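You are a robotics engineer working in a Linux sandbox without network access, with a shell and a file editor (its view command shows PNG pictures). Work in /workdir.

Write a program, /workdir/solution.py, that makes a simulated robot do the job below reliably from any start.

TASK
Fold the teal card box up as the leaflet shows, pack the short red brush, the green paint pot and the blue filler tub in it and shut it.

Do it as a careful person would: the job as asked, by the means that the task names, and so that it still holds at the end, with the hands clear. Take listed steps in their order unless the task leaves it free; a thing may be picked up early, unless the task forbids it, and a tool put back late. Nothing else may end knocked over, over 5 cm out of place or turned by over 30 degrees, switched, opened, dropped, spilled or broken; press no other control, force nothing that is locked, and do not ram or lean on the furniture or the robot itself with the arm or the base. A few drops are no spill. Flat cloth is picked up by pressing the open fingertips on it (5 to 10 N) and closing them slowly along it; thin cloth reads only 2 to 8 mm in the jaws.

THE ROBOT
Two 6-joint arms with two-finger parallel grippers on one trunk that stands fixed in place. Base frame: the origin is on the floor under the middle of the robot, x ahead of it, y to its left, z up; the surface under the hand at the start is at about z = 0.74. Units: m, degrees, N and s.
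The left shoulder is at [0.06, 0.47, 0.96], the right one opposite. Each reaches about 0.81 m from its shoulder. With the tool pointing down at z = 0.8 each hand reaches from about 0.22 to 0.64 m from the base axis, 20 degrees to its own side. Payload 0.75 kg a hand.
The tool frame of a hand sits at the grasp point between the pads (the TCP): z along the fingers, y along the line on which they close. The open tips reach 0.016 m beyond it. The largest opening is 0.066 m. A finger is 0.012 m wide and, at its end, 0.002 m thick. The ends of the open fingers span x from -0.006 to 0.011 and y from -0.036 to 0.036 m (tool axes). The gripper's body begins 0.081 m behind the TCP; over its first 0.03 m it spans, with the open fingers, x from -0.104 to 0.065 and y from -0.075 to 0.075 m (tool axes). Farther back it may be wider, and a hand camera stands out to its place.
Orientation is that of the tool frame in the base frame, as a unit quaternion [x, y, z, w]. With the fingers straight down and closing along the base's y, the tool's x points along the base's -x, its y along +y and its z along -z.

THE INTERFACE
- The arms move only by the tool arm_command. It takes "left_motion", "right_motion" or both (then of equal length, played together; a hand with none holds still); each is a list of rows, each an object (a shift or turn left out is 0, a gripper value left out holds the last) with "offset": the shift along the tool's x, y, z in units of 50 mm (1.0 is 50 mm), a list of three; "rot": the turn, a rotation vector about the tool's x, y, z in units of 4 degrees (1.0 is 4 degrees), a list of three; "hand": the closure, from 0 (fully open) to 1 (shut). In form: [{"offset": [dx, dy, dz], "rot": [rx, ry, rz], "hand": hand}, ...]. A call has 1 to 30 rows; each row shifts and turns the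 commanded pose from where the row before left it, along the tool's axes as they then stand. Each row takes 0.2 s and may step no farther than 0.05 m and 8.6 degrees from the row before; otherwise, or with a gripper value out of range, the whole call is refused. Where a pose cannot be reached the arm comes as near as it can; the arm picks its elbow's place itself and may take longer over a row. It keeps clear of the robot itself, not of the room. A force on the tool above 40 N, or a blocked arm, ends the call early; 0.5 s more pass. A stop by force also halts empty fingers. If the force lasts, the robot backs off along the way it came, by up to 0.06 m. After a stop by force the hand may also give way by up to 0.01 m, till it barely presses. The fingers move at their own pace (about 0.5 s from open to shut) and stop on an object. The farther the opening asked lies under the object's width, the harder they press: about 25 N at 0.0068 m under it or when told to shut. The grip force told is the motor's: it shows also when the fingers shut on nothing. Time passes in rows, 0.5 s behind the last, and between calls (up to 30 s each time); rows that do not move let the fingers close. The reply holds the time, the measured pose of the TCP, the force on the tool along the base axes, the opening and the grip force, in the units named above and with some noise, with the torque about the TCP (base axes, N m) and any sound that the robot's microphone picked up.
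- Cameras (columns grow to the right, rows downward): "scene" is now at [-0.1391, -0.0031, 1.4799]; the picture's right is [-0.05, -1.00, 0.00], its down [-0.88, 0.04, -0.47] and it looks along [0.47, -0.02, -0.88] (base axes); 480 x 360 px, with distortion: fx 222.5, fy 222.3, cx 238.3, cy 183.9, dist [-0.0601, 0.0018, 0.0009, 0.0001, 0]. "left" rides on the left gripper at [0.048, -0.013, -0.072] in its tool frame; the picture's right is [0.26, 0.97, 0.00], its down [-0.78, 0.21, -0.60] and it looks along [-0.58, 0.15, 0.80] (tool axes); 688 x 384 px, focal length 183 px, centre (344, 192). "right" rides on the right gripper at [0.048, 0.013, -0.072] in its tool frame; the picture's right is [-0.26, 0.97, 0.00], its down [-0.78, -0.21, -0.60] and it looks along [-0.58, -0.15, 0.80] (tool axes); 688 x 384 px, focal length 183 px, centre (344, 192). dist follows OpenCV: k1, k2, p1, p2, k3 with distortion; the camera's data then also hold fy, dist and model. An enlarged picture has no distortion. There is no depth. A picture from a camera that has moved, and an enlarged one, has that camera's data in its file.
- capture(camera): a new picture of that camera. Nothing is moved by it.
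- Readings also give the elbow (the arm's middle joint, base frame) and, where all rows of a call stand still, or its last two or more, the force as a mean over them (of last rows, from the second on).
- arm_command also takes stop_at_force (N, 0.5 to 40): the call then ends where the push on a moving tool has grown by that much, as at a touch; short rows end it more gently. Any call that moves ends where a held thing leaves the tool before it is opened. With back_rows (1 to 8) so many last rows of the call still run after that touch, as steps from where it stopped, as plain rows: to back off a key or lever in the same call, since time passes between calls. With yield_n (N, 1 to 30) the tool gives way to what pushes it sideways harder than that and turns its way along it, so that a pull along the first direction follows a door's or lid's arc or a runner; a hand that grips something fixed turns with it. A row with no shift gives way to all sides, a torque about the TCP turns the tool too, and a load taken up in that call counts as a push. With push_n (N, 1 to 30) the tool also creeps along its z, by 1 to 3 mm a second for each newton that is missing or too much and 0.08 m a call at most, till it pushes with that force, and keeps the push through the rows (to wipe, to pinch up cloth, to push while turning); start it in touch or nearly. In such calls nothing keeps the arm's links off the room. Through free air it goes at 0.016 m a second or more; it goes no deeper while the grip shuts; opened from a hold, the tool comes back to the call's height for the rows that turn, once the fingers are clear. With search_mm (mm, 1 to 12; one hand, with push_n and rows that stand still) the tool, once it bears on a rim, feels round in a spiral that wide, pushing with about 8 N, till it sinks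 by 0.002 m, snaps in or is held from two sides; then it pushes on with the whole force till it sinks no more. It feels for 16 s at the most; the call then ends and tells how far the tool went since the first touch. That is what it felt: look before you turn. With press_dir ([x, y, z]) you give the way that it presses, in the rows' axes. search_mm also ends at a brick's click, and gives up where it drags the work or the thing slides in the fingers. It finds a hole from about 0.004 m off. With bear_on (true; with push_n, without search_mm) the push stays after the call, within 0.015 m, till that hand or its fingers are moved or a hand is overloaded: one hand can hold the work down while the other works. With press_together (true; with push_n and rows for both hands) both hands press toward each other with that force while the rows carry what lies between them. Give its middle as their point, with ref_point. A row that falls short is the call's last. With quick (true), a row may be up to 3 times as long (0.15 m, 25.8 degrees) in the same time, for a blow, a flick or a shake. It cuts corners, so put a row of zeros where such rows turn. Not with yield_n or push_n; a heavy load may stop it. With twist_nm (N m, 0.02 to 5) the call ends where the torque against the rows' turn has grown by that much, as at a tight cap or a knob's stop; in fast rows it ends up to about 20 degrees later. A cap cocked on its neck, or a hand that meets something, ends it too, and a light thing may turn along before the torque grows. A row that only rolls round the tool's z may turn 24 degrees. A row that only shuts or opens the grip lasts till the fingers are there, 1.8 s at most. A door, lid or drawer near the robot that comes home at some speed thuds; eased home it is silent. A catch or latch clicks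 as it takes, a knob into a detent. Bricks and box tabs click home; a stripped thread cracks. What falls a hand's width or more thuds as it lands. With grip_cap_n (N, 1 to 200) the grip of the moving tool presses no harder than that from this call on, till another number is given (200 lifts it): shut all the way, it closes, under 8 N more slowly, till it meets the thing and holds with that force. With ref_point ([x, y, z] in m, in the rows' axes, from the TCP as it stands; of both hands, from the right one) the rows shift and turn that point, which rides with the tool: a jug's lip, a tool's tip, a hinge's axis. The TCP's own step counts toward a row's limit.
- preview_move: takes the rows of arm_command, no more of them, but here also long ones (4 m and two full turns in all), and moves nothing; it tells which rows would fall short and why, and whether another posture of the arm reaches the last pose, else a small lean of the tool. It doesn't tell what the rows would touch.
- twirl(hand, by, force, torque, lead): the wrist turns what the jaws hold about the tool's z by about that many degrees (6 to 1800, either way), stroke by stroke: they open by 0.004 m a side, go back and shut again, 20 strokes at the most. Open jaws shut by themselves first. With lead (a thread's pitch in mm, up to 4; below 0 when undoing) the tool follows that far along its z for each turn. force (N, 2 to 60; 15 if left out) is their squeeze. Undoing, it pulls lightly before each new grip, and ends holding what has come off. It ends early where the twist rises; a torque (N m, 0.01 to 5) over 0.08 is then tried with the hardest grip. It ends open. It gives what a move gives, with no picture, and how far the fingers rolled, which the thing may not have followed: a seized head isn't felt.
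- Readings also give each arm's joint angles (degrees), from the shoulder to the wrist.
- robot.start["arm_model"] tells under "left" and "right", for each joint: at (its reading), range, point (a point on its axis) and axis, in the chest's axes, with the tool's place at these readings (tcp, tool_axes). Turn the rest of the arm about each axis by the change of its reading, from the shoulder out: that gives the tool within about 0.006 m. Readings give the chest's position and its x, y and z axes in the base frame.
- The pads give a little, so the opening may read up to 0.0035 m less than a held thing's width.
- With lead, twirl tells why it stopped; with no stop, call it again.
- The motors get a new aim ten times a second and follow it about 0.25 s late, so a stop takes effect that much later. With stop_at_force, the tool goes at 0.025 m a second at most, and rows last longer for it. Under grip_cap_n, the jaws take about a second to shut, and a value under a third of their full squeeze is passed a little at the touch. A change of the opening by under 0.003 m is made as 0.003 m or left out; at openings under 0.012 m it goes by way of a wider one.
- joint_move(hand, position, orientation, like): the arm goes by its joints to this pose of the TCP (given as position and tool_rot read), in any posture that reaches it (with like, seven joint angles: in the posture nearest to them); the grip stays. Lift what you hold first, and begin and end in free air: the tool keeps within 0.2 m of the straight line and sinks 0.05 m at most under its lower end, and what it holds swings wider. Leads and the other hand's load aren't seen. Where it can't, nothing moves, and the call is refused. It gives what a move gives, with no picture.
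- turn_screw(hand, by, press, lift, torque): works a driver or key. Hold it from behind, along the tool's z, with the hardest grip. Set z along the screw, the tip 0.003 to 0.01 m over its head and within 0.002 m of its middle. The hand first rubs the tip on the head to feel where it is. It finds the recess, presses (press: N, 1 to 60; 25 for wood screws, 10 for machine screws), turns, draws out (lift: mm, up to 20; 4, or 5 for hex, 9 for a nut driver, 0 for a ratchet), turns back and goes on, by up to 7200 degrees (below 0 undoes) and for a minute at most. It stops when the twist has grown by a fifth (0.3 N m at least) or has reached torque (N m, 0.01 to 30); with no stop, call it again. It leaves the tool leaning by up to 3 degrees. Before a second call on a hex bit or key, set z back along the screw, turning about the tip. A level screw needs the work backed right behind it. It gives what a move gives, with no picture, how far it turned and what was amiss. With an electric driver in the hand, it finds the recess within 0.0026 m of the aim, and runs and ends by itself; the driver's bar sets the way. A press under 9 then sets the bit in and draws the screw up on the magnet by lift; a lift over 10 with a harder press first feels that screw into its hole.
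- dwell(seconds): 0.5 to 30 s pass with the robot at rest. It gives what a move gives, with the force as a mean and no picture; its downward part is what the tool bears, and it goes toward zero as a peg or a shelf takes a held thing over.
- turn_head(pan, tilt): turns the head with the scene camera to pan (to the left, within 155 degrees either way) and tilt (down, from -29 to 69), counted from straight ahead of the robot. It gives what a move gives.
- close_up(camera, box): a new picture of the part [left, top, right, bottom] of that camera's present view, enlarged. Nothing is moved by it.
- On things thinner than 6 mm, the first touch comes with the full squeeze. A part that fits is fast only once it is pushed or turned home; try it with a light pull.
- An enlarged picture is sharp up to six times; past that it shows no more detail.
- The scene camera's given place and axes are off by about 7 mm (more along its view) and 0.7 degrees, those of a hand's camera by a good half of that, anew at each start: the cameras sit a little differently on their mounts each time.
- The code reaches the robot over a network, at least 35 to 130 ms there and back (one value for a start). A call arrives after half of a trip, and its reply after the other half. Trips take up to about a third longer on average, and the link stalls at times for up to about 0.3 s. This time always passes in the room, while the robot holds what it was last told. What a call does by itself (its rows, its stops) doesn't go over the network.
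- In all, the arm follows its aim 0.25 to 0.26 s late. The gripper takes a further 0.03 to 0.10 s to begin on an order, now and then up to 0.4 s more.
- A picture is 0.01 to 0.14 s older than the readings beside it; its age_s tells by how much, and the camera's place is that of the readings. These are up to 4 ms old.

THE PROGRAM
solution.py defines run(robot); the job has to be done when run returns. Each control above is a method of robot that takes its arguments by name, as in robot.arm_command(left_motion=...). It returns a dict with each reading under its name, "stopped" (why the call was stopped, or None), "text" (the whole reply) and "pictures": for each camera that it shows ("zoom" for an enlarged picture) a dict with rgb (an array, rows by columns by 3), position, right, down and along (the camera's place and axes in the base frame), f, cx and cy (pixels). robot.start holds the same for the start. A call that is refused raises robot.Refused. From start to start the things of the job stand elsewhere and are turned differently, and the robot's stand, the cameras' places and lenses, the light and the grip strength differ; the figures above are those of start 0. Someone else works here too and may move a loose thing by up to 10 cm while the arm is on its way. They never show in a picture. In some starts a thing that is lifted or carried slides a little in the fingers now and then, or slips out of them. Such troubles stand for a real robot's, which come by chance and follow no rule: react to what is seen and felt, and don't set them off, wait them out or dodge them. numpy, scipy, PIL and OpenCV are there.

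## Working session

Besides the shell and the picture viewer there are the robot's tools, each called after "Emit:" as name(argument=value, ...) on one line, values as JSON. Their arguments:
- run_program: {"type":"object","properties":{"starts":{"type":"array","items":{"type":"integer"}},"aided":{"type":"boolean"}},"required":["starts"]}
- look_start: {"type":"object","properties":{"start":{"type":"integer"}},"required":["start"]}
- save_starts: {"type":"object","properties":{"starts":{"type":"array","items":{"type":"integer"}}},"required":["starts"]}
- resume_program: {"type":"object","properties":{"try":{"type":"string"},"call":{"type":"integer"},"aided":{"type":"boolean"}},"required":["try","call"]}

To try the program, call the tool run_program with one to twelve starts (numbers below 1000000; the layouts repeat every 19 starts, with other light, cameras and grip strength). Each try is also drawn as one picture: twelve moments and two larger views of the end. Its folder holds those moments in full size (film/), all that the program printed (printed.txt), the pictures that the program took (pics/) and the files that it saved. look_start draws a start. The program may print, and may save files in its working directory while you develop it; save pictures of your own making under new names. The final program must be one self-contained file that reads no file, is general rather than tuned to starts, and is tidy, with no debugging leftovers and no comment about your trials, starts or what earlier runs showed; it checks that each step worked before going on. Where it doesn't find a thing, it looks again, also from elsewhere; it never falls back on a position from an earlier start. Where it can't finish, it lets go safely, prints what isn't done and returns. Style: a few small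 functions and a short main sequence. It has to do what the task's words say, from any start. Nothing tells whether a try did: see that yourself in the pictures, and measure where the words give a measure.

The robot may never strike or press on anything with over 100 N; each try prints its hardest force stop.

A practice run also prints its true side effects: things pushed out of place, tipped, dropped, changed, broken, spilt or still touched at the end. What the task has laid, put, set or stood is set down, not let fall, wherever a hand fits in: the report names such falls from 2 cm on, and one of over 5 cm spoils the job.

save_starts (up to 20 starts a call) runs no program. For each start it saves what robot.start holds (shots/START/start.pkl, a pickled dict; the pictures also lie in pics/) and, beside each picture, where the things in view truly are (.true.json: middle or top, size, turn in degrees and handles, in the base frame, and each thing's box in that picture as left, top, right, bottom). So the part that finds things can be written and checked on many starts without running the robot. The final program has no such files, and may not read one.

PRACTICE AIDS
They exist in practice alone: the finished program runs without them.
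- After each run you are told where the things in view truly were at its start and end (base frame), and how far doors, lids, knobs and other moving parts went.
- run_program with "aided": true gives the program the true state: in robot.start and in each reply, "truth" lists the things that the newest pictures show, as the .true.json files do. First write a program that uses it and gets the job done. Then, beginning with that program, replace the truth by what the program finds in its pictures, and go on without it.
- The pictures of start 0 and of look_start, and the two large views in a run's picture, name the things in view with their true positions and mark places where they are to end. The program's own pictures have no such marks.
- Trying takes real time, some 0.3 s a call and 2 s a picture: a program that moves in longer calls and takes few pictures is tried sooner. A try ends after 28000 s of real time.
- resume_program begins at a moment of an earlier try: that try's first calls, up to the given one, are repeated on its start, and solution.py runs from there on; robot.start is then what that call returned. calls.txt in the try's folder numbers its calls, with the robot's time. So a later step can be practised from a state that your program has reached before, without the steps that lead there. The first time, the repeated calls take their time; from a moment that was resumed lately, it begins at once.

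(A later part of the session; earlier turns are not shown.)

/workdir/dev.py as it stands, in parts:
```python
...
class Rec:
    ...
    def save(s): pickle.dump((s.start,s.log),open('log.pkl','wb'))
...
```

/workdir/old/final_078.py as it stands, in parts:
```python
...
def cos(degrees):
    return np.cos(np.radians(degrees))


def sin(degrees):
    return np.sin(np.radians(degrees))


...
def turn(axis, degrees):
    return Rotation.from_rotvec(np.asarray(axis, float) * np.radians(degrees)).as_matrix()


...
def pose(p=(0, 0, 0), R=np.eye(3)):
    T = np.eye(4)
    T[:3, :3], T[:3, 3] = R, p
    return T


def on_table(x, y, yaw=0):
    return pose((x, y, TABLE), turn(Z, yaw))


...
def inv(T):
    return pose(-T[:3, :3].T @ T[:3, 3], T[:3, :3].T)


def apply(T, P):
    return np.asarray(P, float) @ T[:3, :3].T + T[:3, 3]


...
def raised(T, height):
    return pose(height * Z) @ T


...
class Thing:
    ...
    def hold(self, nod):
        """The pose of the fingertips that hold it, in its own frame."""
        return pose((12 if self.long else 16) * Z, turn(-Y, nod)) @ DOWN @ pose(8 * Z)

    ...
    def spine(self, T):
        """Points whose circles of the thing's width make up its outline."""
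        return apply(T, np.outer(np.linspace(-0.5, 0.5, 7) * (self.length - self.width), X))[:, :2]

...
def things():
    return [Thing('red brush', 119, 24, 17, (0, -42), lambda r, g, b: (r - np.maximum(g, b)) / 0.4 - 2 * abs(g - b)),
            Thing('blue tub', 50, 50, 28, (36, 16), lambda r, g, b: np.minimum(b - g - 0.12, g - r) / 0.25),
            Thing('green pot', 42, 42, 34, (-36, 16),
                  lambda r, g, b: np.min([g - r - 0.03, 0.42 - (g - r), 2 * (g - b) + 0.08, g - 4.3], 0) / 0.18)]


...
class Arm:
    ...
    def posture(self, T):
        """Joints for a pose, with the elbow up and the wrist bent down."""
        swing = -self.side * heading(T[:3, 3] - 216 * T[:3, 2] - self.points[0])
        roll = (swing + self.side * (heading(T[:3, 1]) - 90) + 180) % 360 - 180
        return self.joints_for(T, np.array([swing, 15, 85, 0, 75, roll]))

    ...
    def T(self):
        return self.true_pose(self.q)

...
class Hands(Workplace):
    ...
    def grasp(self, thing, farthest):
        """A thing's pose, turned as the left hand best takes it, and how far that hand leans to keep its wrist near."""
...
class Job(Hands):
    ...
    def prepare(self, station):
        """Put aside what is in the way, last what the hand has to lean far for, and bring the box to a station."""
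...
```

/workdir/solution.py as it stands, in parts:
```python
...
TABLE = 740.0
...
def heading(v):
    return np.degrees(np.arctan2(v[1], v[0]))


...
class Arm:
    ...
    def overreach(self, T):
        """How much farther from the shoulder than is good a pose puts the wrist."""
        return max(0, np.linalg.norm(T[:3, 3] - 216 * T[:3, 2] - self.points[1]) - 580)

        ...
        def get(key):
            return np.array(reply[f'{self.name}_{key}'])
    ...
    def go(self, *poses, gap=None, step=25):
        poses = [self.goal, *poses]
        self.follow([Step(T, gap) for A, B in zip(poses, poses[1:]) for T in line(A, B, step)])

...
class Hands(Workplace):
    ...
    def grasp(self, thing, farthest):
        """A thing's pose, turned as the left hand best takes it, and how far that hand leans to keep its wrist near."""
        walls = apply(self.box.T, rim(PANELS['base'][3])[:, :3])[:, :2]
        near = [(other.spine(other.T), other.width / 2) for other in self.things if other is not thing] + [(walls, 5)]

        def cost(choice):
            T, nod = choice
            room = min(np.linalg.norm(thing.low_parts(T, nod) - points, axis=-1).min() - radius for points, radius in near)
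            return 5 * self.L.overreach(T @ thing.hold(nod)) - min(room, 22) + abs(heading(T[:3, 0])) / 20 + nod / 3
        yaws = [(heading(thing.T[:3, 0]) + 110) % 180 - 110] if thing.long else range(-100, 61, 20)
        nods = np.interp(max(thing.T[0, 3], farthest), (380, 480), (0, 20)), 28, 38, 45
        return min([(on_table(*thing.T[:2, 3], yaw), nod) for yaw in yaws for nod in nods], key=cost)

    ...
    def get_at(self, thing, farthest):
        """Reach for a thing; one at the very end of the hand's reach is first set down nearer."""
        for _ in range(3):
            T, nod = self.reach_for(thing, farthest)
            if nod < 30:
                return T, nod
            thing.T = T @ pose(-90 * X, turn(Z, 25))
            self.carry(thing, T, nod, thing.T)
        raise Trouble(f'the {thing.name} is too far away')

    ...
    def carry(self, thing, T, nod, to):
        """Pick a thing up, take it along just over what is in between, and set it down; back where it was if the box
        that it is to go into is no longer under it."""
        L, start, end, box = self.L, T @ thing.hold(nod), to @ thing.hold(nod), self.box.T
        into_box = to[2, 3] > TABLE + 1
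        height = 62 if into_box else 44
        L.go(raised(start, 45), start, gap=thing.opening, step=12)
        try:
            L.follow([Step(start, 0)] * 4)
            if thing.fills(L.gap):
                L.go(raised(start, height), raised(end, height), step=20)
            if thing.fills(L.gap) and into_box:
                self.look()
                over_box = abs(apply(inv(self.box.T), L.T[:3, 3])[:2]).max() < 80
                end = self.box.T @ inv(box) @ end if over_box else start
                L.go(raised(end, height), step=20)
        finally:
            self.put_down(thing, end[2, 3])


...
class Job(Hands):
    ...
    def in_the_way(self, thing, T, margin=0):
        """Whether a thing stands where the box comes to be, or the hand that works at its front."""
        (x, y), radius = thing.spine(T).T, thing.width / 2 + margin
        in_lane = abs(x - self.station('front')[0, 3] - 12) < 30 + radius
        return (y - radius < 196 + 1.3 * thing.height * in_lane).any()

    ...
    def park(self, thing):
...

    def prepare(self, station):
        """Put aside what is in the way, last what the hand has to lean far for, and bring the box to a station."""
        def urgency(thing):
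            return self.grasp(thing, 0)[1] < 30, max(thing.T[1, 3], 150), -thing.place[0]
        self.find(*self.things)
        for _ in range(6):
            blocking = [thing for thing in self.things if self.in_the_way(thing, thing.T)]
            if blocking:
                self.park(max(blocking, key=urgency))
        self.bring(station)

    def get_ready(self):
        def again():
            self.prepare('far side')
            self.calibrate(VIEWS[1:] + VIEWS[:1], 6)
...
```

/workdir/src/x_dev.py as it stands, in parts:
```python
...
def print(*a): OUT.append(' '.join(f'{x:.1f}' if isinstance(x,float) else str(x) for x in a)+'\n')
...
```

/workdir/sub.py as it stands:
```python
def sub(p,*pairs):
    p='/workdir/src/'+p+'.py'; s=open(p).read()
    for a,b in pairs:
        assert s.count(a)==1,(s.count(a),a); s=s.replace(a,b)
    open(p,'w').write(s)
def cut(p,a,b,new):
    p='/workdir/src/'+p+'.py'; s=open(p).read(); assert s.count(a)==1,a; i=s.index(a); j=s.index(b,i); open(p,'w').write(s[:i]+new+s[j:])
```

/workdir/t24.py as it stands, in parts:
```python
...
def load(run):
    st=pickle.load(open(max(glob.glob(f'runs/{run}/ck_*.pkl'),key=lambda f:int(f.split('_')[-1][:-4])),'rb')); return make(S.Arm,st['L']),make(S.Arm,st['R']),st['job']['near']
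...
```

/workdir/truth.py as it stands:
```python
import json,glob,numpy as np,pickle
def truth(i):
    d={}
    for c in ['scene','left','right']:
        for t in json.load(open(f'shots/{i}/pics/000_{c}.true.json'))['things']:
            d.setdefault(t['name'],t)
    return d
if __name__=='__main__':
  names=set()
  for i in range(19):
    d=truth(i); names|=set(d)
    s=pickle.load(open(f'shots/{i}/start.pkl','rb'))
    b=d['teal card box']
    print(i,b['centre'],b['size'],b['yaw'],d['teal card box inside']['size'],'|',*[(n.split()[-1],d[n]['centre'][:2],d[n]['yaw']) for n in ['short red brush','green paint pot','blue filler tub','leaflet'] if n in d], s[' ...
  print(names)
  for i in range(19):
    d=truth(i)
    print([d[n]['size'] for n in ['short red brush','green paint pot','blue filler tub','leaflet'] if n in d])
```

```bash
cd /workdir && grep -n "class Thing" -A95 src/c_vis.py src/b_box.py | cut -d- -f3- | head -150; cat t42.py; cat runs/079_start419/printed.txt | tail -20; ls runs/079_start419 runs/079_start419/pics | tail -40
```

```text
src/c_vis.py:197:class Thing:
    """One of the things to pack: its size, the colour that marks it and its place in the box."""

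    def __init__(self, name, length, width, height, place, colour):
        self.name, self.length, self.width, self.height, self.place, self.colour = name, length, width, height, place, colour
        self.long, self.opening, self.T, self.set_down = length > width, min(width + 22, 66), None, False

    def hold(self, nod):
        """The pose of the fingertips that hold it, in its own frame."""
        return pose((12 if self.long else 16) * Z, turn(-Y, nod)) @ DOWN @ pose(8 * Z)

    def fills(self, gap):
        """Whether shut fingers that are so far apart hold it."""
        return self.width - 12 < gap < self.width + 3

    def spine(self, T):
        """Points whose circles of the thing's width make up its outline."""
        return apply(T, np.outer(np.linspace(-0.5, 0.5, 7) * (self.length - self.width), X))[:, :2]

    def low_parts(self, T, nod=0):
        """Where the open fingers come down beside it and, with a hand that leans far, the hand's camera."""
        return apply(T, [(x, s * (self.opening / 2 + 3), 0) for s in (-1, 1) for x in (0, -90 * (nod > 30))])[:, None, :2]

    def find(self, pic, around, half):
        """Where in a square the thing stands, judged by its coloured lid or handle; None if that isn't seen."""
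        step, long = 1.5, self.long
        points, rgb = plan(pic, around, half, self.height - 5, step)
        member = np.clip(self.colour(*np.moveaxis(np.log(rgb + 8), -1, 0)), 0, 1)
        wanted, found = np.array([19, 60] if long else [self.width] * 2), []
        for blob in blobs(member, 600 / step ** 2):
            spread, axes = np.linalg.eigh(np.cov(points[blob][:, :2].T))
            misfit = abs(np.log(np.sqrt(spread * (12 if long else 16)) / wanted)).max()
            found.append((misfit - member[blob].mean() / 3, points[blob].mean(0), heading(axes[:, 1]) * long))
        if not found or min(f[0] for f in found) > 0.15:
            return None
        _, middle, yaw = min(found, key=lambda f: f[0])
        if not long:
            return on_table(*middle[:2])
        ways = [on_table(*middle[:2], yaw + flip) for flip in (0, 180)]
        return max(ways, key=lambda T: self.ferrule(pic, T)) @ pose(27 * X)

    @staticmethod
    def ferrule(pic, T):
        """How clearly a grey strip beyond the handle's end stands out from its surroundings, and is no other thing."""
        def strip(image, y):
            return sample(image, pic.pixel(apply(T, [(x, y, 11) for x in range(38, 84, 2)])))
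        red, green, blue = np.moveaxis(np.log(pic.rgb + 8), -1, 0)
        contrast = np.minimum(*(abs(strip(blue - red, 0) - strip(blue - red, y)) for y in (-24, 24)))
        coloured = strip(green - red, 0) > 0.15
        return contrast[:8] @ ~coloured[:8] - 0.1 * coloured.sum()


def things():
    return [Thing('red brush', 119, 24, 17, (0, -42), lambda r, g, b: (r - np.maximum(g, b)) / 0.4 - 2 * abs(g - b)),
            Thing('blue tub', 50, 50, 28, (36, 16), lambda r, g, b: np.minimum(b - g - 0.12, g - r) / 0.25),
            Thing('green pot', 42, 42, 34, (-36, 16),
                  lambda r, g, b: np.min([g - r - 0.03, 0.42 - (g - r), 2 * (g - b) + 0.08, g - 4.3], 0) / 0.18)]


"""Monte Carlo of the parking plan with perturbed edges and places"""
import pickle,sys,numpy as np,collections,importlib.util
from truth import truth
spec=importlib.util.spec_from_file_location('S',sys.argv[1]); S=importlib.util.module_from_spec(spec); spec.loader.exec_module(S)
E={0:(231,452),1:(246,299),2:(231,347),3:(294,401),4:(231,494),5:(234,299),6:(249,347),7:(231,350),8:(246,449),9:(231,299),10:(246,350),11:(231,404),12:(234,347),13:(231,401),14:(246,449),15:(231,347),16:(231,299),17:(231,494),18:(228,401)}
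ITEM={'red brush':'short red brush','blue tub':'blue filler tub','green pot':'green paint pot'}
class R:
    Refused=RuntimeError
rng=np.random.default_rng(0)
for n in map(int,sys.argv[3:]):
    r=R(); r.start=pickle.load(open(f'shots/{n}/start.pkl','rb')); TR=truth(n); C=collections.Counter(); worst=99
    for k in range(int(sys.argv[2])):
        j=S.Job(r); off=rng.normal(0,5,2); j.near,j.left=E[n]+off+rng.normal(0,2,2); log=[]
        b=TR['teal card box']; j.box.T=S.on_table(*np.array(b['centre'][:2])*1000+off,b['yaw']-180)
        for t in j.things: q=TR[ITEM[t.name]]; t.T=S.on_table(*np.array(q['centre'][:2])*1000+off,q['yaw'])
        j.find=j.bring=lambda *a:None; j.clear_hands=lambda:None
        j.reach_for=lambda t,f:j.grasp(t,f)
        def carry(t,T,nod,to):
            global worst
            j.L.posture(T@t.hold(nod)); to=to@S.pose(rng.normal(0,1.5,3)*[1,1,0]); t.T=to; log.append(t.name[0]+(str(round(nod)) if nod>20 else ''))
            worst=min([worst]+[np.linalg.norm(t.spine(to)[:,None]-o.spine(o.T),axis=-1).min()-t.width/2-o.width/2 for o in j.things if o is not t])
        j.carry=carry; S.print=lambda *a:None
        try: j.prepare('far side'); C[' '.join(log)]+=1
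        except S.Trouble as e: C['FAIL '+' '.join(log)]+=1
    print(n,dict(C),'least gap',round(worst))
laying the blank ready: putting the red brush aside
putting the red brush aside: the left hand cannot reach [513.  69. 815.]
putting the red brush aside: the left hand cannot reach [513.  69. 815.]
putting the red brush aside: the left hand cannot reach [513.  69. 815.]
putting the red brush aside: the left hand cannot reach [513.  69. 815.]
putting the red brush aside: the left hand cannot reach [513.  69. 815.]
laying the blank ready: putting the red brush aside
putting the red brush aside: the left hand cannot reach [513.  69. 815.]
putting the red brush aside: the left hand cannot reach [512.  69. 815.]
putting the red brush aside: the left hand cannot reach [513.  69. 815.]
putting the red brush aside: the left hand cannot reach [513.  69. 815.]
putting the red brush aside: the left hand cannot reach [513.  69. 815.]
laying the blank ready: putting the red brush aside
putting the red brush aside: the left hand cannot reach [513.  69. 815.]
putting the red brush aside: the left hand cannot reach [513.  69. 815.]
putting the red brush aside: the left hand cannot reach [513.  69. 815.]
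putting the red brush aside: the left hand cannot reach [513.  69. 815.]
putting the red brush aside: the left hand cannot reach [513.  69. 815.]
laying the blank ready: putting the red brush aside
Not done: laying the blank ready, and all that comes after it.
046_zoom.json
046_zoom.png
047_zoom.json
047_zoom.png
048_zoom.json
048_zoom.png
049_zoom.json
049_zoom.png
050_zoom.json
050_zoom.png
051_zoom.json
051_zoom.png
052_zoom.json
052_zoom.png
053_zoom.json
053_zoom.png
054_zoom.json
054_zoom.png
055_zoom.json
055_zoom.png
056_zoom.json
056_zoom.png
057_zoom.json
057_zoom.png
058_zoom.json
058_zoom.png
059_zoom.json
059_zoom.png
060_zoom.json
060_zoom.png
061_zoom.json
061_zoom.png
063_zoom.json
063_zoom.png
064_zoom.json
064_zoom.png
065_zoom.json
065_zoom.png
066_zoom.json
066_zoom.png
```

```bash
cd /workdir && ls runs/079_start419 runs/079_start419/film; ls runs | tail -14; python3 - <<'E'
import sys,glob
from PIL import Image,ImageDraw
D=[d for d in sorted(glob.glob('runs/079_start*')) if '419' not in d and not d.endswith('.png')]; W,H=266,200
M=Image.new('RGB',(W*6,H*((len(D)+2)//3)))
for i,d in enumerate(D):
    left=sorted(glob.glob(d+'/pics/*_left.png'))[-1][:-9]
    Zs=sorted(glob.glob(d+'/pics/*_zoom.png')); after=[z for z in Zs if z[:-9]>left]
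    for k,p in enumerate((after[1],Zs[-1])):
        im=Image.open(p).convert('RGB').resize((W,H)); ImageDraw.Draw(im).text((3,3),d[-3:],fill=(255,255,0)); M.paste(im,(W*(2*(i%3)+k),H*(i//3)))
M.save('pics/ends.png')
E
cat t41.py; cat dry.py | head -60
```

```text
runs/079_start419:
calls.txt
film
film.png
pics
printed.txt
solution.py

runs/079_start419/film:
00_0s.png
01_6s.png
02_7s.png
03_14s.png
04_20s.png
05_25s.png
06_25s.png
07_33s.png
08_39s.png
09_47s.png
10_52s.png
11_53s.png
078_start408
078_start409
078_start410
078_start411
079_start412
079_start413
079_start414
079_start415
079_start416
079_start417
079_start418
079_start419
079_start420
079_start421
import pickle,numpy as np
import solution as S
np.set_printoptions(precision=1,suppress=True,linewidth=200)
class R: pass
r=R(); r.start=pickle.load(open('shots/248/start.pkl','rb'))
L=S.Arm(r,'left'); th=S.things()[2]
for nod in 0,20,28,38,45,48:
  o=[]
  for d in 550,560,570,580,590:
    rr=np.sqrt(d**2-(740+16-8*S.cos(nod)+216*S.cos(nod)-960)**2)+208*S.sin(nod)
    T=S.on_table(60+rr*S.cos(-46),470+rr*S.sin(-46),-46)@th.hold(nod)
    try: o.append((round(rr),L.posture(T).round(1)[1]))
    except S.Trouble: o.append((round(rr),'X'))
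  print(nod,round((T[:3,3]-216*T[:3,2])[2]),[(a,str(b)) for a,b in o])
#!/usr/bin/env python3
"""dry.py start [-v]: kinematic run of solution.py with clearance checks per call"""
import sys,pickle,numpy as np
from scipy.spatial import cKDTree
from scipy.spatial.transform import Rotation
import solution as S
from truth import truth
def cube(x,y,s,d=8):
    g=[np.linspace(a,b,max(2,int((b-a)/d)+1)) for a,b in (x,y,s)]; P=np.stack(np.meshgrid(*g,indexing='ij'),-1)
    m=np.ones(P.shape[:3],bool); m[1:-1,1:-1,1:-1]=0; return P[m]*[1,1,-1]
def body(side): return np.vstack([cube((-25,25),(-75,75),(97,125)),cube((15,63),(-25-13*side,25-13*side),(72,115)),cube((-107,0),(-25,25),(122,170)),cube((-30,30),(-35,35),(125,240))])
BODY={1:body(1),-1:body(-1)}
def fingers(gap):
    P=[]
    for s in np.arange(0,97,4.):
        w=min(5+.3*s,25); t=min(2+.38*s,30)
        for x in np.linspace(-w,w,5):
            for y in (0,t): P+=[(x,gap/2+y,-s),(x,-gap/2-y,-s)]
    return np.array(P)
def box_cloud(box):
    out={}
    for n,(_,_,_,o) in S.PANELS.items():
        o=np.array(o,np.float32); g=np.stack(np.meshgrid(np.arange(o[:,0].min(),o[:,0].max(),5),np.arange(o[:,1].min(),o[:,1].max(),5)),-1).reshape(-1,2)
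        g=np.array([p for p in g if S.cv2.pointPolygonTest(o,(float(p[0]),float(p[1])),False)>=0]+[a+(b-a)*t for a,b in zip(o,np.roll(o,1,0)) for t in np.linspace(0,1,20)])
        out[n]=np.c_[g,np.full(len(g),1.4)]
    return out
CLOUD=box_cloud(None)
class Fake:
    Refused=RuntimeError
    def __init__(s,n):
        s.start=pickle.load(open(f'shots/{n}/start.pkl','rb')); s.start['truth']=list(truth(n).values()); s.steps=[]; s.t=0; s.arms={}; s.gap={'left':66,'right':66}; s.n=0
    def reply(s):
        r={'stopped':None,'time_s':s.t,'text':'','heard':'click'}
        for n,a in s.arms.items():
            T=a.chain(a.aimed)[0]@S.inv(S.TIP)
            r.update({n+'_position':T[:3,3]/1000,n+'_tool_rot':Rotation.from_matrix(T[:3,:3]).as_quat(),n+'_joint angles':np.insert(a.aimed,2,0),n+'_finger_gap':max(s.gap[n],HELD[n])/1000,n+'_contact_force':[0,0,0],n+'_grip_force':0})
        return r
    def arm_command(s,**k):
        s.t+=0.7+0.2*max(len(v) for a,v in k.items() if a.endswith('motion'))
        if s.steps:
            W={}
            def low(k,v,info=''):
                if k not in W or v<W[k][0]: W[k]=(v,info)
            box=DEV[0].box; cl={n:S.apply(box.panel(n),P) for n,P in CLOUD.items()}; names=np.concatenate([[n]*len(P) for n,P in cl.items()]); tree=cKDTree(np.vstack(list(cl.values())))
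            for a,T,gap,q in s.steps[::-1][::1 if len(s.steps)<8 else 3][::-1]:
                if gap is not None: s.gap[a.name]=gap
                B=S.apply(T,BODY[a.side]); F=S.apply(T,fingers(s.gap[a.name])); o=s.arms['left' if a.name=='right' else 'right']; O=S.apply(o.goal,np.vstack([BODY[o.side],fingers(s.gap[o.name])])); A=np.vstack([B,F])
                low('hands',cKDTree(O).query(A)[0].min()); low('platform',np.maximum(A[:,0]-175,A[:,2]-833).min()); low('table',B[:,2].min()-740)
                dd,ii=tree.query(B); low('body-box',dd.min(),names[ii[dd.argmin()]])
                for t in DEV[0].things:
                    if t.T is not None and t is not DEV[0].carried: low('thing',np.maximum(np.linalg.norm(A[:,None,:2]-t.spine(t.T),axis=-1).min(1)-t.width/2,A[:,2]-t.T[2,3]-t.height).min(),t.name)
                dd,ii=STAND.query(A); low('leaflet',dd.min(),str(STAND.data[ii[dd.argmin()]].round()))
                low('reach',600-np.linalg.norm(T[:3,3]-216*T[:3,2]-[60,470*a.side,960])); low('J5',min(q[4],126-q[4])); low('J46',175-max(abs(q[3]),abs(q[5]))); low('maxx',600-A[A[:,2]<900,0].max(initial=0))
            lim=dict(hands=11,platform=18,table=15,reach=8,J5=13,J46=8,maxx=-999,thing=5,leaflet=14); lim['body-box']=8
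            bad={k:v for k,v in W.items() if v[0]<lim[k] or '-v' in sys.argv}
            import inspect
            if bad: S.print('  !!',a.name,'/'.join(f'{f.function}:{f.lineno}' for f in inspect.stack()[3:8] if f.function not in('follow','against','ensure','work','act','<module>')),' '.join(f'{k}={v[0]:.0f}{v[1]}' for k,v in bad.items()),'q',q.round())
        for a,T,gap,q in s.steps:
            if gap is not None: s.gap[a.name]=gap
        s.steps=[]; return s.reply()
```

View /workdir/pics/ends.png

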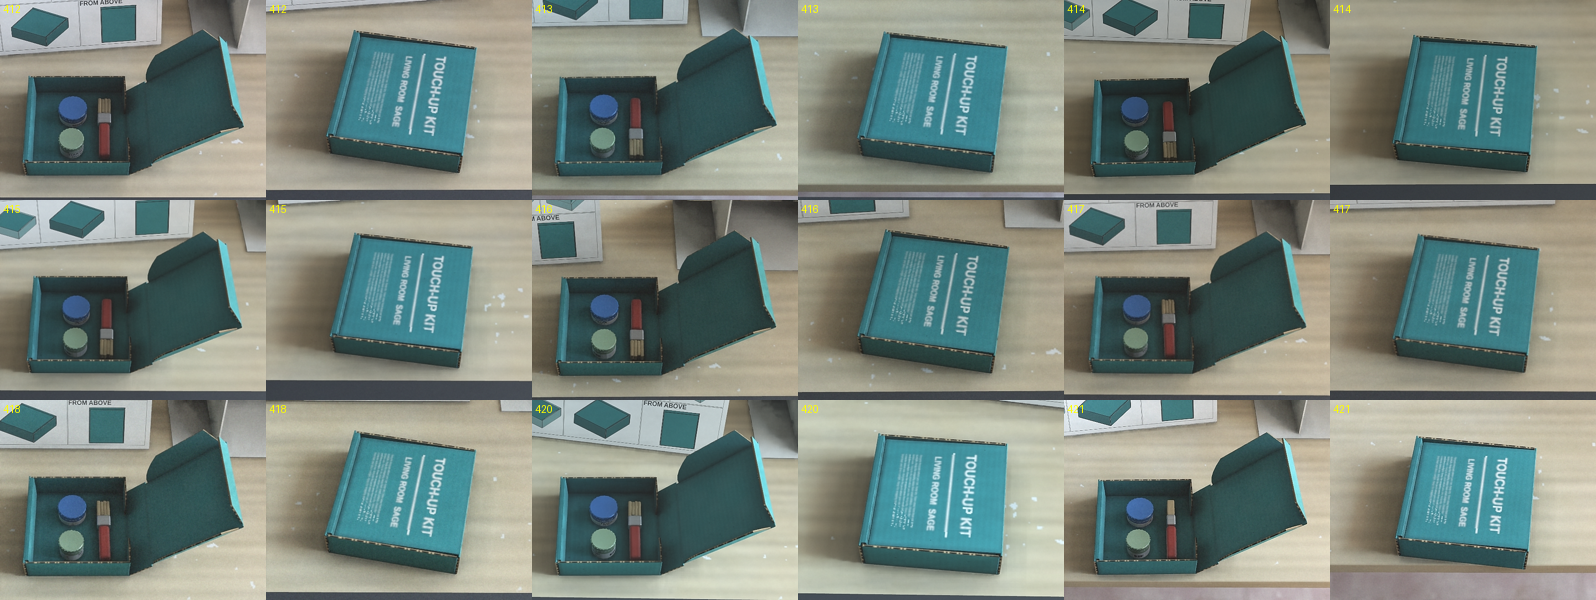

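View /workdir/runs/079_start419/pics/066_zoom.png

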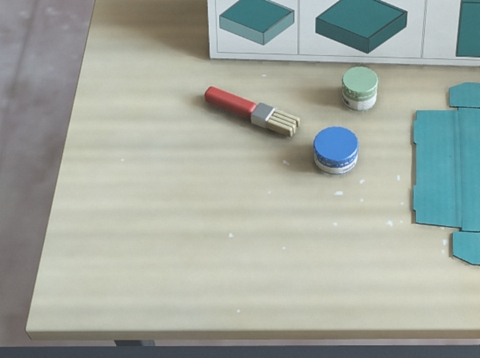

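```bash
cd /workdir && cat > t44.py <<'E'
"""Monte Carlo of the parking plan with one thing displaced"""
import pickle,sys,numpy as np,collections,importlib.util
from truth import truth
spec=importlib.util.spec_from_file_location('S',sys.argv[1]); S=importlib.util.module_from_spec(spec); spec.loader.exec_module(S)
E={0:(231,452),1:(246,299),2:(231,347),3:(294,401),4:(231,494),5:(234,299),6:(249,347),7:(231,350),8:(246,449),9:(231,299),10:(246,350),11:(231,404),12:(234,347),13:(231,401),14:(246,449),15:(231,347),16:(231,299),17:(231,494),18:(228,401)}
ITEM={'red brush':'short red brush','blue tub':'blue filler tub','green pot':'green paint pot'}
for n in range(19):
    TR=truth(n); o=[]
    for k,v in ITEM.items():
        q=TR[v]; p=np.array(q['centre'][:2])*1000; d=p-(60,470)
        o.append(f"{k[0]} {p.round()} r={np.linalg.norm(d):.0f}"+(f" yaw {q['yaw']:.0f} rel {(q['yaw']-S.heading(d)+90)%180-90:.0f}" if k[0]=='r' else ''))
    lf=[(k,np.round(np.array(v.get('centre',v.get('top',[0,0,0])))*1000),v.get('yaw')) for k,v in TR.items() if 'leaf' in k]
    print(n,' | '.join(o),lf)
E
python3 t44.py solution.py; python3 - <<'E'
import sys; sys.path.insert(0,'/workdir')
from truth import truth
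for k,v in truth(1).items(): print(k,{a:b for a,b in v.items() if a in('centre','size','yaw','top')})
E
grep -l "hand sees" runs/07[0-7]*/printed.txt | wc -l
```

```text
0 r [380. 311.] r=357 yaw -38 rel -12 | b [491. 271.] r=475 | g [413. 160.] r=470 [('leaflet', array([644.,  89., 873.]), -90.0)]
1 r [428.  90.] r=529 yaw -137 rel 89 | b [458. -15.] r=627 | g [549. -44.] r=709 []
2 r [313.  47.] r=493 yaw -13 rel 46 | b [442.  51.] r=567 | g [490. -18.] r=650 [('leaflet', array([651.,   3., 873.]), -98.0)]
3 r [455. 165.] r=499 yaw 23 rel 61 | b [550. 297.] r=520 | g [558.  84.] r=630 []
4 r [298. 301.] r=292 yaw -28 rel 7 | b [436. 267.] r=427 | g [284. 169.] r=375 []
5 r [331.  39.] r=509 yaw 95 rel -27 | b [415.  49.] r=551 | g [342. 218.] r=378 [('leaflet', array([606., -36., 873.]), -91.0)]
6 r [418.  25.] r=571 yaw -34 rel 17 | b [469. 218.] r=480 | g [315. 193.] r=377 []
7 r [359. 228.] r=385 yaw 42 rel 81 | b [319.  57.] r=487 | g [399.  72.] r=523 []
8 r [446. 276.] r=432 yaw 110 rel -43 | b [322. 141.] r=421 | g [550. 143.] r=589 []
9 r [339. 183.] r=400 yaw -23 rel 23 | b [343.  -7.] r=555 | g [348.  70.] r=493 [('leaflet', array([592., -37., 873.]), -91.0)]
10 r [450. 161.] r=498 yaw 87 rel -55 | b [485.  38.] r=606 | g [294.  62.] r=470 []
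11 r [307. 168.] r=390 yaw -147 rel 84 | b [350. 255.] r=361 | g [398.  83.] r=514 [('leaflet', array([621., 101., 873.]), -85.0)]
12 r [439. 121.] r=515 yaw -178 rel 45 | b [498. 192.] r=519 | g [318. 134.] r=424 []
13 r [351. 240.] r=371 yaw -40 rel -2 | b [454. 214.] r=470 | g [451. 106.] r=534 [('leaflet', array([628.,  66., 873.]), -84.0)]
14 r [347. 243.] r=366 yaw 152 rel 10 | b [320. 125.] r=432 | g [540. 153.] r=575 []
15 r [445. 223.] r=457 yaw -140 rel 73 | b [291. 141.] r=402 | g [389.  54.] r=530 [('leaflet', array([ 626., -480.,  873.]), 90.0)]
16 r [292.  65.] r=467 yaw 132 rel 12 | b [436. 201.] r=462 | g [444.  54.] r=566 [('leaflet', array([644.,   6., 873.]), -85.0)]
17 r [398. 197.] r=434 yaw -150 rel 69 | b [299. 372.] r=258 | g [378. 315.] r=354 [('leaflet', array([592., 241., 873.]), -86.0)]
18 r [348. 285.] r=342 yaw -93 rel -60 | b [388. 102.] r=493 | g [447. 266.] r=437 [('leaflet', array([633.,  82., 873.]), -88.0)]
teal card box {'centre': [0.436, -0.287, 0.741], 'size': [0.173, 0.173, 0.003], 'yaw': 176.0}
short red brush {'centre': [0.428, 0.09, 0.748], 'size': [0.119, 0.024, 0.017], 'yaw': -137.0}
teal card box inside {'top': [0.436, -0.289, 0.743], 'size': [0.146, 0.136], 'yaw': 176.0}
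green paint pot {'centre': [0.549, -0.044, 0.757], 'size': [0.042, 0.042, 0.034], 'yaw': 83.0}
blue filler tub {'centre': [0.458, -0.015, 0.754], 'size': [0.05, 0.05, 0.028], 'yaw': -176.0}
teal card box back wall {'centre': [0.428, -0.396, 0.741]}
teal card box right side {'centre': [0.327, -0.28, 0.741]}
teal card box right back ear {'centre': [0.32, -0.388, 0.741]}
teal card box left side {'centre': [0.545, -0.294, 0.741]}
teal card box left back ear {'centre': [0.537, -0.403, 0.741]}
teal card box front wall {'centre': [0.443, -0.178, 0.741]}
teal card box lid {'centre': [0.421, -0.5, 0.741]}
teal card box right front ear {'centre': [0.335, -0.168, 0.741]}
teal card box wall top {'centre': [0.445, -0.152, 0.741]}
teal card box inner wall {'centre': [0.447, -0.127, 0.741]}
teal card box right lid wing {'centre': [0.322, -0.496, 0.741]}
0
```

View /workdir/runs/079_start419/film.png

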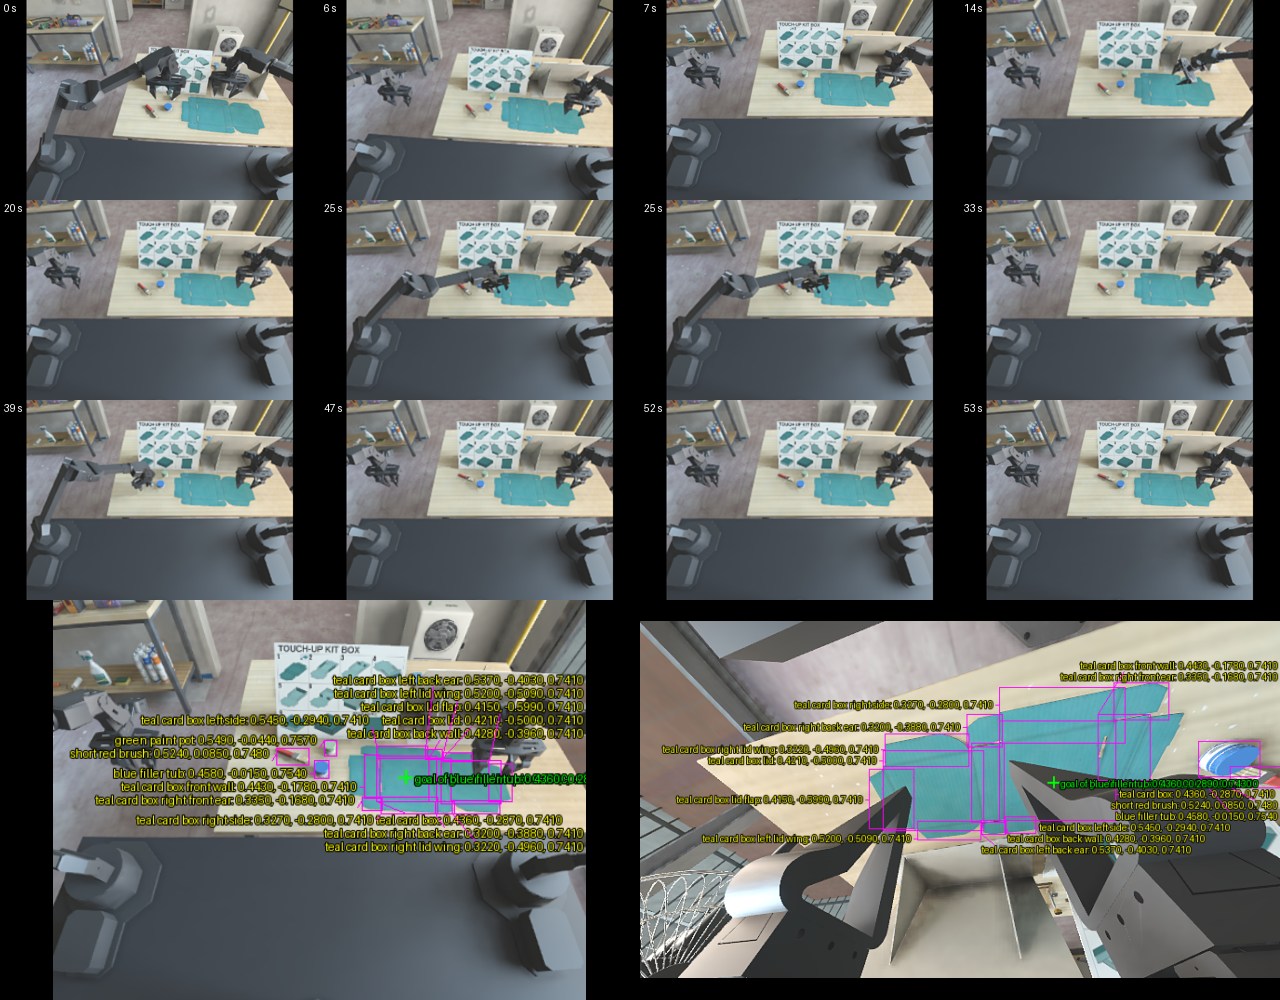

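```bash
cd /workdir && python3 - <<'E'
import pickle,numpy as np
s=pickle.load(open('stands.pkl','rb')); print(type(s), list(s.items())[:3] if isinstance(s,dict) else s[:3])
E
sed -n 60,120p dry.py; sed -n 1,80p src/a_geo.py | grep -n "^def "
```

```text
<class 'dict'> [(0, {False: (644, 89, -90.0)}), (2, {False: (651, 3, -98.0), True: (626, -480, 90.0)}), (5, {False: (606, -36, -91.0)})]
        s.steps=[]; return s.reply()
    def joint_move(s,**k): s.t+=2; return s.reply()
    def turn_head(s,**k): return s.reply()
    def dwell(s,seconds): s.t+=seconds; return s.reply()
    def capture(s,camera): return {'pictures':{camera:s.start['pictures'][camera]}}
    def close_up(s,camera,box): return {'pictures':{'zoom':s.start['pictures'][camera]}}
DEV=[]; N=int(sys.argv[1]); fake=Fake(N); S.RESUME=None; S.STOP=int(__import__("os").environ.get("STOP",99)); TR=truth(N); HELD={'left':0,'right':0}
def stand(x,y,yaw):
    P=[(-85+150*t,v,265*t) for t in np.linspace(0,1,50) for v in np.linspace(-210,210,70)]+[(-85+a*162+b*107,v,195*b) for a in np.linspace(0,1,25) for b in np.linspace(0,1-a,25) for v in(-120,120)]+[(u,v,2) for u in np.linspace(-96,96,20) for v in np.linspace(-210,210,60)]
    return S.apply(S.on_table(x,y,yaw+90),P)
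LF=pickle.load(open('stands.pkl','rb')).get(N%19,{}).get(False,(700,50,-90))
STAND=cKDTree(np.vstack([stand(*LF),stand(*{17:(576,-330),5:(576,-530),9:(576,-530),4:(626,-360)}.get(N%19,(LF[0]-20,-450)),90)]))
old=S.Arm.command_for
def cf(a,step):
    r=old(a,step); fake.steps.append((a,step.T,step.gap,a.aimed)); return r
S.Arm.command_for=cf
D=S.Dev
def bearings(d):
    fake.arms={'left':d.L,'right':d.R}; d.clear_hands(); d.box.T=S.true_box(TR).T; pic=S.Picture(fake.start['pictures']['scene']); fit=S.locate_camera(pic,pic.T,d.box,(8,5,3,2,2))
    if fit: pic.T=fit[0]
    d.near,d.left=S.table_edges(pic); S.print('edges',d.near,d.left)
    for t in d.things: q=TR[S.ITEM[t.name]]; t.T=S.on_table(*np.array(q['centre'][:2])*1000,q['yaw'])
D.get_bearings=bearings
for n in 'look glance rep snap mark find'.split(): setattr(D,n,lambda *a,**k:None)
D.inspect=lambda d,*n:d.box.angle[n[0]]; D.inspect_lid=lambda d:d.box.angle['lid']+d.box.angle['back wall']; S.measure=lambda *a:None; S.Thing.find=lambda *a:None; S.Arm.picture=S.Arm.find_mount=lambda a:None; D.measured=lambda *a:None; S.Arm.calibrate=lambda a,b:a.views.append(0); D.recentre=lambda d:None
_c,_g,_a=D.carry,D.grip_wall,D.astride
def carry(d,thing,T,nod,to):
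    S.print('   carry',thing.name,T[:2,3],S.heading(T[:3,0]),'nod',nod,'->',to[:2,3]); HELD['left']=thing.width-1; d.carried=thing; _c(d,thing,T,nod,to); d.carried=None; thing.T=to; HELD['left']=0
def grip(d,arm,*a): HELD[arm.name]=3; h=_g(d,arm,*a); HELD[arm.name]=0; return h
def astride(d,arm,wall,lid,*a):
    d.box.angle.update({'back wall':max(wall,41),'lid':lid}); return _a(d,arm,wall,lid,*a)
D.carry,D.grip_wall,D.astride,D.carried=carry,grip,astride,None
d=D(fake); DEV.append(d); fake.arms={'left':d.L,'right':d.R}
try: S.work(d)
except Exception:
    import traceback; S.print(traceback.format_exc()[-700:])
O=[l for l in S.OUT if not l.startswith(('left e','right e','hand sees','span'))]; O=[l for l,m in zip(O,O[1:]+['==']) if not(l.strip().startswith('==') and not m.startswith('  !!'))]
print('#####',N); print(''.join(l for l in dict.fromkeys(O) if '-c' in sys.argv or not l.startswith(('   carry','edges')))[:4000],'time',round(fake.t))
28:def cos(degrees):
32:def sin(degrees):
36:def unit(v):
40:def heading(v):
44:def turn(axis, degrees):
48:def rotvec(R):
52:def orthonormal(R):
57:def pose(p=(0, 0, 0), R=np.eye(3)):
63:def on_table(x, y, yaw=0):
67:def about(point, axis, degrees):
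72:def aim(p, fingers, closing):
78:def inv(T):
```

```bash
cd /workdir && python3 -c "
import pickle; print(pickle.load(open('stands.pkl','rb')))"; cat > t45.py <<'E'
"""Monte Carlo of the parking plan with one thing displaced: FILE N layouts"""
import pickle,sys,numpy as np,collections,importlib.util
from truth import truth
spec=importlib.util.spec_from_file_location('S',sys.argv[1]); S=importlib.util.module_from_spec(spec); spec.loader.exec_module(S)
E={0:(231,452),1:(246,299),2:(231,347),3:(294,401),4:(231,494),5:(234,299),6:(249,347),7:(231,350),8:(246,449),9:(231,299),10:(246,350),11:(231,404),12:(234,347),13:(231,401),14:(246,449),15:(231,347),16:(231,299),17:(231,494),18:(228,401)}
ITEM={'red brush':'short red brush','blue tub':'blue filler tub','green pot':'green paint pot'}
ST=pickle.load(open('stands.pkl','rb'))
class R:
    Refused=RuntimeError
tot=collections.Counter(); S.print=lambda *a:None
for n in map(int,sys.argv[3:]):
    rng=np.random.default_rng(n)
    r=R(); r.start=pickle.load(open(f'shots/{n}/start.pkl','rb')); TR=truth(n); C=collections.Counter(); F=[]
    LF=ST.get(n,{}).get(False,(700,50,-90)); stand=S.inv(S.on_table(LF[0],LF[1],LF[2]+90))
    for k in range(int(sys.argv[2])):
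        j=S.Job(r); j.near,j.left=E[n]; log=[]
        b=TR['teal card box']; j.box.T=S.on_table(*np.array(b['centre'][:2])*1000,b['yaw']-180)
        for t in j.things: q=TR[ITEM[t.name]]; t.T=S.on_table(*np.array(q['centre'][:2])*1000,q['yaw'])
        m=j.things[k%3]; T0=m.T
        while True:
            a=rng.uniform(0,360); m.T=S.pose(rng.uniform(60,100)*np.array([S.cos(a),S.sin(a),0]))@T0@S.pose((0,0,0),S.turn(S.Z,rng.uniform(-25,25)))
            sp=m.spine(m.T); w=m.width/2; P=np.c_[sp,np.full(7,740)]; u=S.apply(stand,P); v=S.apply(S.inv(j.box.T),P)
            if sp[:,0].min()-w>j.near+5 and sp[:,1].max()+w<j.left-5 and not((u[:,0]+w>-100)&(abs(u[:,1])<215+w)).any() and not((v[:,1]-w<190)&(abs(v[:,0])<135+w)).any() and min(np.linalg.norm(sp[:,None]-o.spine(o.T),axis=-1).min()-w-o.width/2 for o in j.things if o is not m)>8: break
        desc=f"{m.name[0]}{m.T[:2,3].round()} r{np.linalg.norm(m.T[:2,3]-(60,470)):.0f} {S.heading(m.T[:3,0]):.0f}"
        j.find=j.bring=lambda *a:None; j.clear_hands=lambda:None
        def reach(t,f):
            G=j.grasp(t,f); T,nod=G; j.L.posture(S.raised(T@S.pose(-1.5*np.ravel(nod)[0]*t.long*S.X)@t.hold(nod),55)); return G
        j.reach_for=reach
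        def carry(t,T,nod,to):
            for P in T,to:
                for h in 0,45: j.L.posture(S.raised(P@t.hold(nod),h))
            t.T=to; log.append(t.name[0])
        j.carry=carry
        try: j.prepare('far side'); C['ok']+=1; tot['moves',len(log)]+=1
        except S.Trouble as e: C['FAIL']+=1; F.append(desc+' '+''.join(log)+' '+str(e)[12:21])
    tot+=C; print(n,dict(C),F[:4])
print(tot)
E
(timeout 500 python3 t45.py old/final_078.py 30 0 1 2 3 4 5 6 7 8 > o1.txt 2>&1 &) ; timeout 500 python3 t45.py old/final_078.py 30 9 10 11 12 13 14 15 16 17 18 > o2.txt 2>&1; sleep 5; cat o1.txt o2.txt
```

```text
{0: {False: (644, 89, -90.0)}, 2: {False: (651, 3, -98.0), True: (626, -480, 90.0)}, 5: {False: (606, -36, -91.0)}, 9: {False: (592, -37, -91.0)}, 11: {False: (621, 101, -85.0)}, 13: {False: (628, 66, -84.0)}, 15: {True: (626, -480, 90.0), False: (658, 19, -93.0)}, 16: {False: (644, 6, -85.0)}, 17: {False: (592, 241, -86.0)}, 18: {False: (633, 82, -88.0)}, 3: {False: (743, 87, -82.0)}, 6: {False: (693, 2, -86.0)}, 7: {False: (619, 25, -87.0)}, 8: {False: (694, 202, -88.0)}, 14: {False: (703, 71, -88.0)}, 4: {False: (629, 122, -81.0)}}
0 {'ok': 30} []
1 {'ok': 29, 'FAIL': 1} ['r[518.  74.] r605 -122  red brush']
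2 {'ok': 30} []
3 {'ok': 30} []
4 {'ok': 30} []
5 {'ok': 30} []
6 {'ok': 30} []
7 {'ok': 30} []
8 {'ok': 30} []
Counter({'ok': 269, ('moves', 3): 121, ('moves', 2): 83, ('moves', 1): 40, ('moves', 4): 21, ('moves', 0): 4, 'FAIL': 1})
9 {'ok': 30} []
10 {'ok': 30} []
11 {'ok': 30} []
12 {'ok': 30} []
13 {'ok': 30} []
14 {'ok': 30} []
15 {'ok': 30} []
16 {'ok': 29, 'FAIL': 1} ['g[431. -25.] r619 97 bg red brush']
17 {'ok': 30} []
18 {'ok': 30} []
Counter({'ok': 299, ('moves', 3): 200, ('moves', 2): 56, ('moves', 1): 35, ('moves', 0): 8, 'FAIL': 1})
```

```bash
cd /workdir && cat > e.py <<'E'
from sub import *
sub('c_vis',('''    def fills(self, gap):''','''    def ways(self):
        """Its pose, turned in each way that the left hand can take it; a long thing can also be taken from the side."""
        x, y, yaw = *self.T[:2, 3], (heading(self.T[:3, 0]) + 110) % 180 - 110
        if not self.long:
            return [on_table(x, y, yaw) for yaw in range(-100, 61, 20)]
        return [on_table(x, y, yaw) @ pose(R=turn(X, roll)) for yaw in np.arange(yaw, -140, -180) for roll in (0, -16, 16)]

    def fills(self, gap):'''))
sub('f_ops',('''            return 5 * self.L.overreach(T @ thing.hold(nod)) - min(room, 22) + abs(heading(T[:3, 0])) / 20 + nod / 3
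        yaws = [(heading(thing.T[:3, 0]) + 110) % 180 - 110] if thing.long else range(-100, 61, 20)
''','''            awkward = abs(heading(T[:3, 0])) / 20 + nod / 3 + 20 * abs(T[2, 1])
            return 5 * self.L.overreach(T @ thing.hold(nod)) - min(room, 22) + awkward
'''),('''        return min([(on_table(*thing.T[:2, 3], yaw), nod) for yaw in yaws for nod in nods], key=cost)''',
'''        return min(product(thing.ways(), nods), key=cost)'''),
('''            thing.T = T @ pose(-90 * X, turn(Z, 25))
''','''            thing.T = on_table(*apply(T, -90 * X)[:2], heading(T[:3, 0]) + 25)
'''),
('''        L, start, end, box = self.L, T @ thing.hold(nod), to @ thing.hold(nod), self.box.T
        into_box = to[2, 3] > TABLE + 1
''','''        L, box, into_box = self.L, self.box.T, to[2, 3] > TABLE + 1
        start, end = raised(T @ thing.hold(nod), thing.opening / 3 * abs(T[2, 1])), to @ thing.hold(nod)
'''))
E
python3 e.py && ./mk final && cp solution.py cand.py && cp old/final_078.py solution.py
sed -i "s/F.append(desc+' '+''.join(log)+' '+str(e)\[12:21\])/F.append(desc+' '+''.join(log)+' '+str(LAST[-2:-1] or e)[-46:])/; s/S.print=lambda \*a:None/LAST=[]; S.print=lambda *a:LAST.extend(a)/" t45.py
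sed -i "s/t.T=to; log.append(t.name\[0\])/t.T=to; log.append(t.name[0]); tot['rolled']+=int(abs(T[2,1])>.1); tot['flipped']+=int(S.heading(T[:3,0])<-110)/" t45.py
(timeout 550 python3 t45.py cand.py 150 1 2 3 6 > o1.txt 2>&1 &) ; timeout 550 python3 t45.py cand.py 150 16 5 9 10 > o2.txt 2>&1; sleep 8; cat o1.txt o2.txt
```

```text
1 {'ok': 150} []
2 {'ok': 150} []
3 {'ok': 150} []
6 {'ok': 150} []
Counter({'ok': 600, ('moves', 3): 319, ('moves', 2): 170, ('moves', 4): 107, 'rolled': 6, ('moves', 1): 3, 'flipped': 2, ('moves', 5): 1})
16 {'ok': 143, 'FAIL': 7} ["g[431. -25.] r619 97 bg sh aside: there is no room for the red brush']", "g[439. -38.] r634 87 bg sh aside: there is no room for the red brush']", "g[410. -27.] r608 88 bg sh aside: there is no room for the red brush']", "g[398. -19.] r594 99 bg sh aside: there is no room for the red brush']"]
5 {'ok': 150} []
9 {'ok': 150} []
10 {'ok': 150} []
Counter({'ok': 593, ('moves', 3): 546, ('moves', 2): 40, 'FAIL': 7, ('moves', 4): 7, 'flipped': 1})
```

```bash
cd /workdir && cat > t46.py <<'E'
import pickle,sys,numpy as np,importlib.util
from truth import truth
spec=importlib.util.spec_from_file_location('S',sys.argv[1]); S=importlib.util.module_from_spec(spec); spec.loader.exec_module(S)
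ITEM={'red brush':'short red brush','blue tub':'blue filler tub','green pot':'green paint pot'}
class R: Refused=RuntimeError
n=16
for g in None,(431,-25):
    r=R(); r.start=pickle.load(open(f'shots/{n}/start.pkl','rb')); TR=truth(n); j=S.Job(r); j.near,j.left=231,299
    b=TR['teal card box']; j.box.T=S.on_table(*np.array(b['centre'][:2])*1000,b['yaw']-180)
    for t in j.things: q=TR[ITEM[t.name]]; t.T=S.on_table(*np.array(q['centre'][:2])*1000,q['yaw'])
    if g: j.things[2].T=S.on_table(*g)
    j.find=j.bring=lambda *a:None; j.clear_hands=lambda:None; j.reach_for=lambda t,f:j.grasp(t,f)
    def carry(t,T,nod,to): print(t.name,T[:2,3],round(S.heading(T[:3,0])),nod,'->',to[:2,3]); t.T=to
    j.carry=carry; S.print=lambda *a:None
    try: j.prepare('far side')
    except S.Trouble as e: print(e)
E
python3 t46.py cand.py
```

```text
blue tub [436. 201.] 0 18.960000000000004 -> [472.44 260.  ]
green pot [444.  54.] 0 12.8 -> [277.2 260. ]
red brush [292.  65.] -48 0.0 -> [376. 248.]
blue tub [436. 201.] 0 18.960000000000004 -> [472.44 260.  ]
green pot [431. -25.] 0 28 -> [300. 260.]
putting the red brush aside
```

```bash
cd /workdir && cat > e.py <<'E'
from sub import *
sub('g_job',('''    def prepare(self, station):''','''    def close_ranks(self):
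        """Move the things that stand aside as near to their slots as they will go."""
        for thing in self.things:
            if not self.in_the_way(thing, thing.T):
                self.park(thing)

    def prepare(self, station):'''),
('''            if blocking:
                self.park(max(blocking, key=urgency))
''','''            try:
                if blocking:
                    self.park(max(blocking, key=urgency))
            except Trouble:
                self.close_ranks()
                self.park(max(blocking, key=urgency))
'''))
E
python3 e.py && ./mk final && cp solution.py cand.py && cp old/final_078.py solution.py && python3 t46.py cand.py
python3 - <<'E'
import json,numpy as np
d=json.load(open('/workdir/runs/079_start419/pics/066_zoom.json')); print(list(d))
p,r,dn,al=[np.array(d[k]) for k in('position','right','down','along')]
for u,v in (210,59),(470,65),(209,92),(298,127):
    ray=al+r*(u-d['cx'])/d['f']+dn*(v-d['cy'])/d['f']; print((u,v),((p+ray*(0.742-p[2])/ray[2])*1000).round())
E
cat mk; grep -n "STOP" src/x_dev.py | head
```

```text
blue tub [436. 201.] 0 18.960000000000004 -> [472.44 260.  ]
green pot [444.  54.] 0 12.8 -> [277.2 260. ]
red brush [292.  65.] -48 0.0 -> [376. 248.]
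blue tub [436. 201.] 0 18.960000000000004 -> [472.44 260.  ]
green pot [431. -25.] 0 28 -> [300. 260.]
blue tub [472.44 260.  ] 0 18.960000000000004 -> [472.44 260.  ]
green pot [300. 260.] 0 0.0 -> [274. 260.]
red brush [292.  65.] -48 0.0 -> [370. 260.]
['position', 'right', 'down', 'along', 'f', 'cx', 'cy', 'age_s']
(210, 59) [619. 144. 742.]
(470, 65) [ 609. -181.  742.]
(209, 92) [564. 141. 742.]
(298, 127) [508.  32. 742.]
#!/usr/bin/env python3
# mk STOP [runprefix stage]  |  mk final
import sys,glob,base64,zlib,pickle,py_compile,re
files=sorted(glob.glob('/workdir/src/*.py'))
if sys.argv[1]=='final':
    s=''.join(l for f in files if 'x_dev' not in f for l in open(f) if not l.rstrip().endswith('#dev')); s=re.sub(r'\n{4,}','\n\n\n',s)
else:
    s=''.join(open(f).read() for f in files); r=None
    if len(sys.argv)>2:
        f=sorted(glob.glob(f'/workdir/runs/{sys.argv[2]}*/ck_{sys.argv[3]}.pkl'))[-1]; b=open(f,'rb').read(); r=base64.b64encode(zlib.compress(b)).decode(); print(f.split('/')[-2],'call',pickle.loads(b)['n'])
    s+=f'\nSTOP={int(sys.argv[1])}\nRESUME={r!r}\n'
open('/workdir/solution.py','w').write(s); py_compile.compile('/workdir/solution.py',doraise=True)
14:            if r.get('stopped'): print('STOPPED',s.n,r['stopped'])
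64:            if s.count>STOP: raise Halt
```

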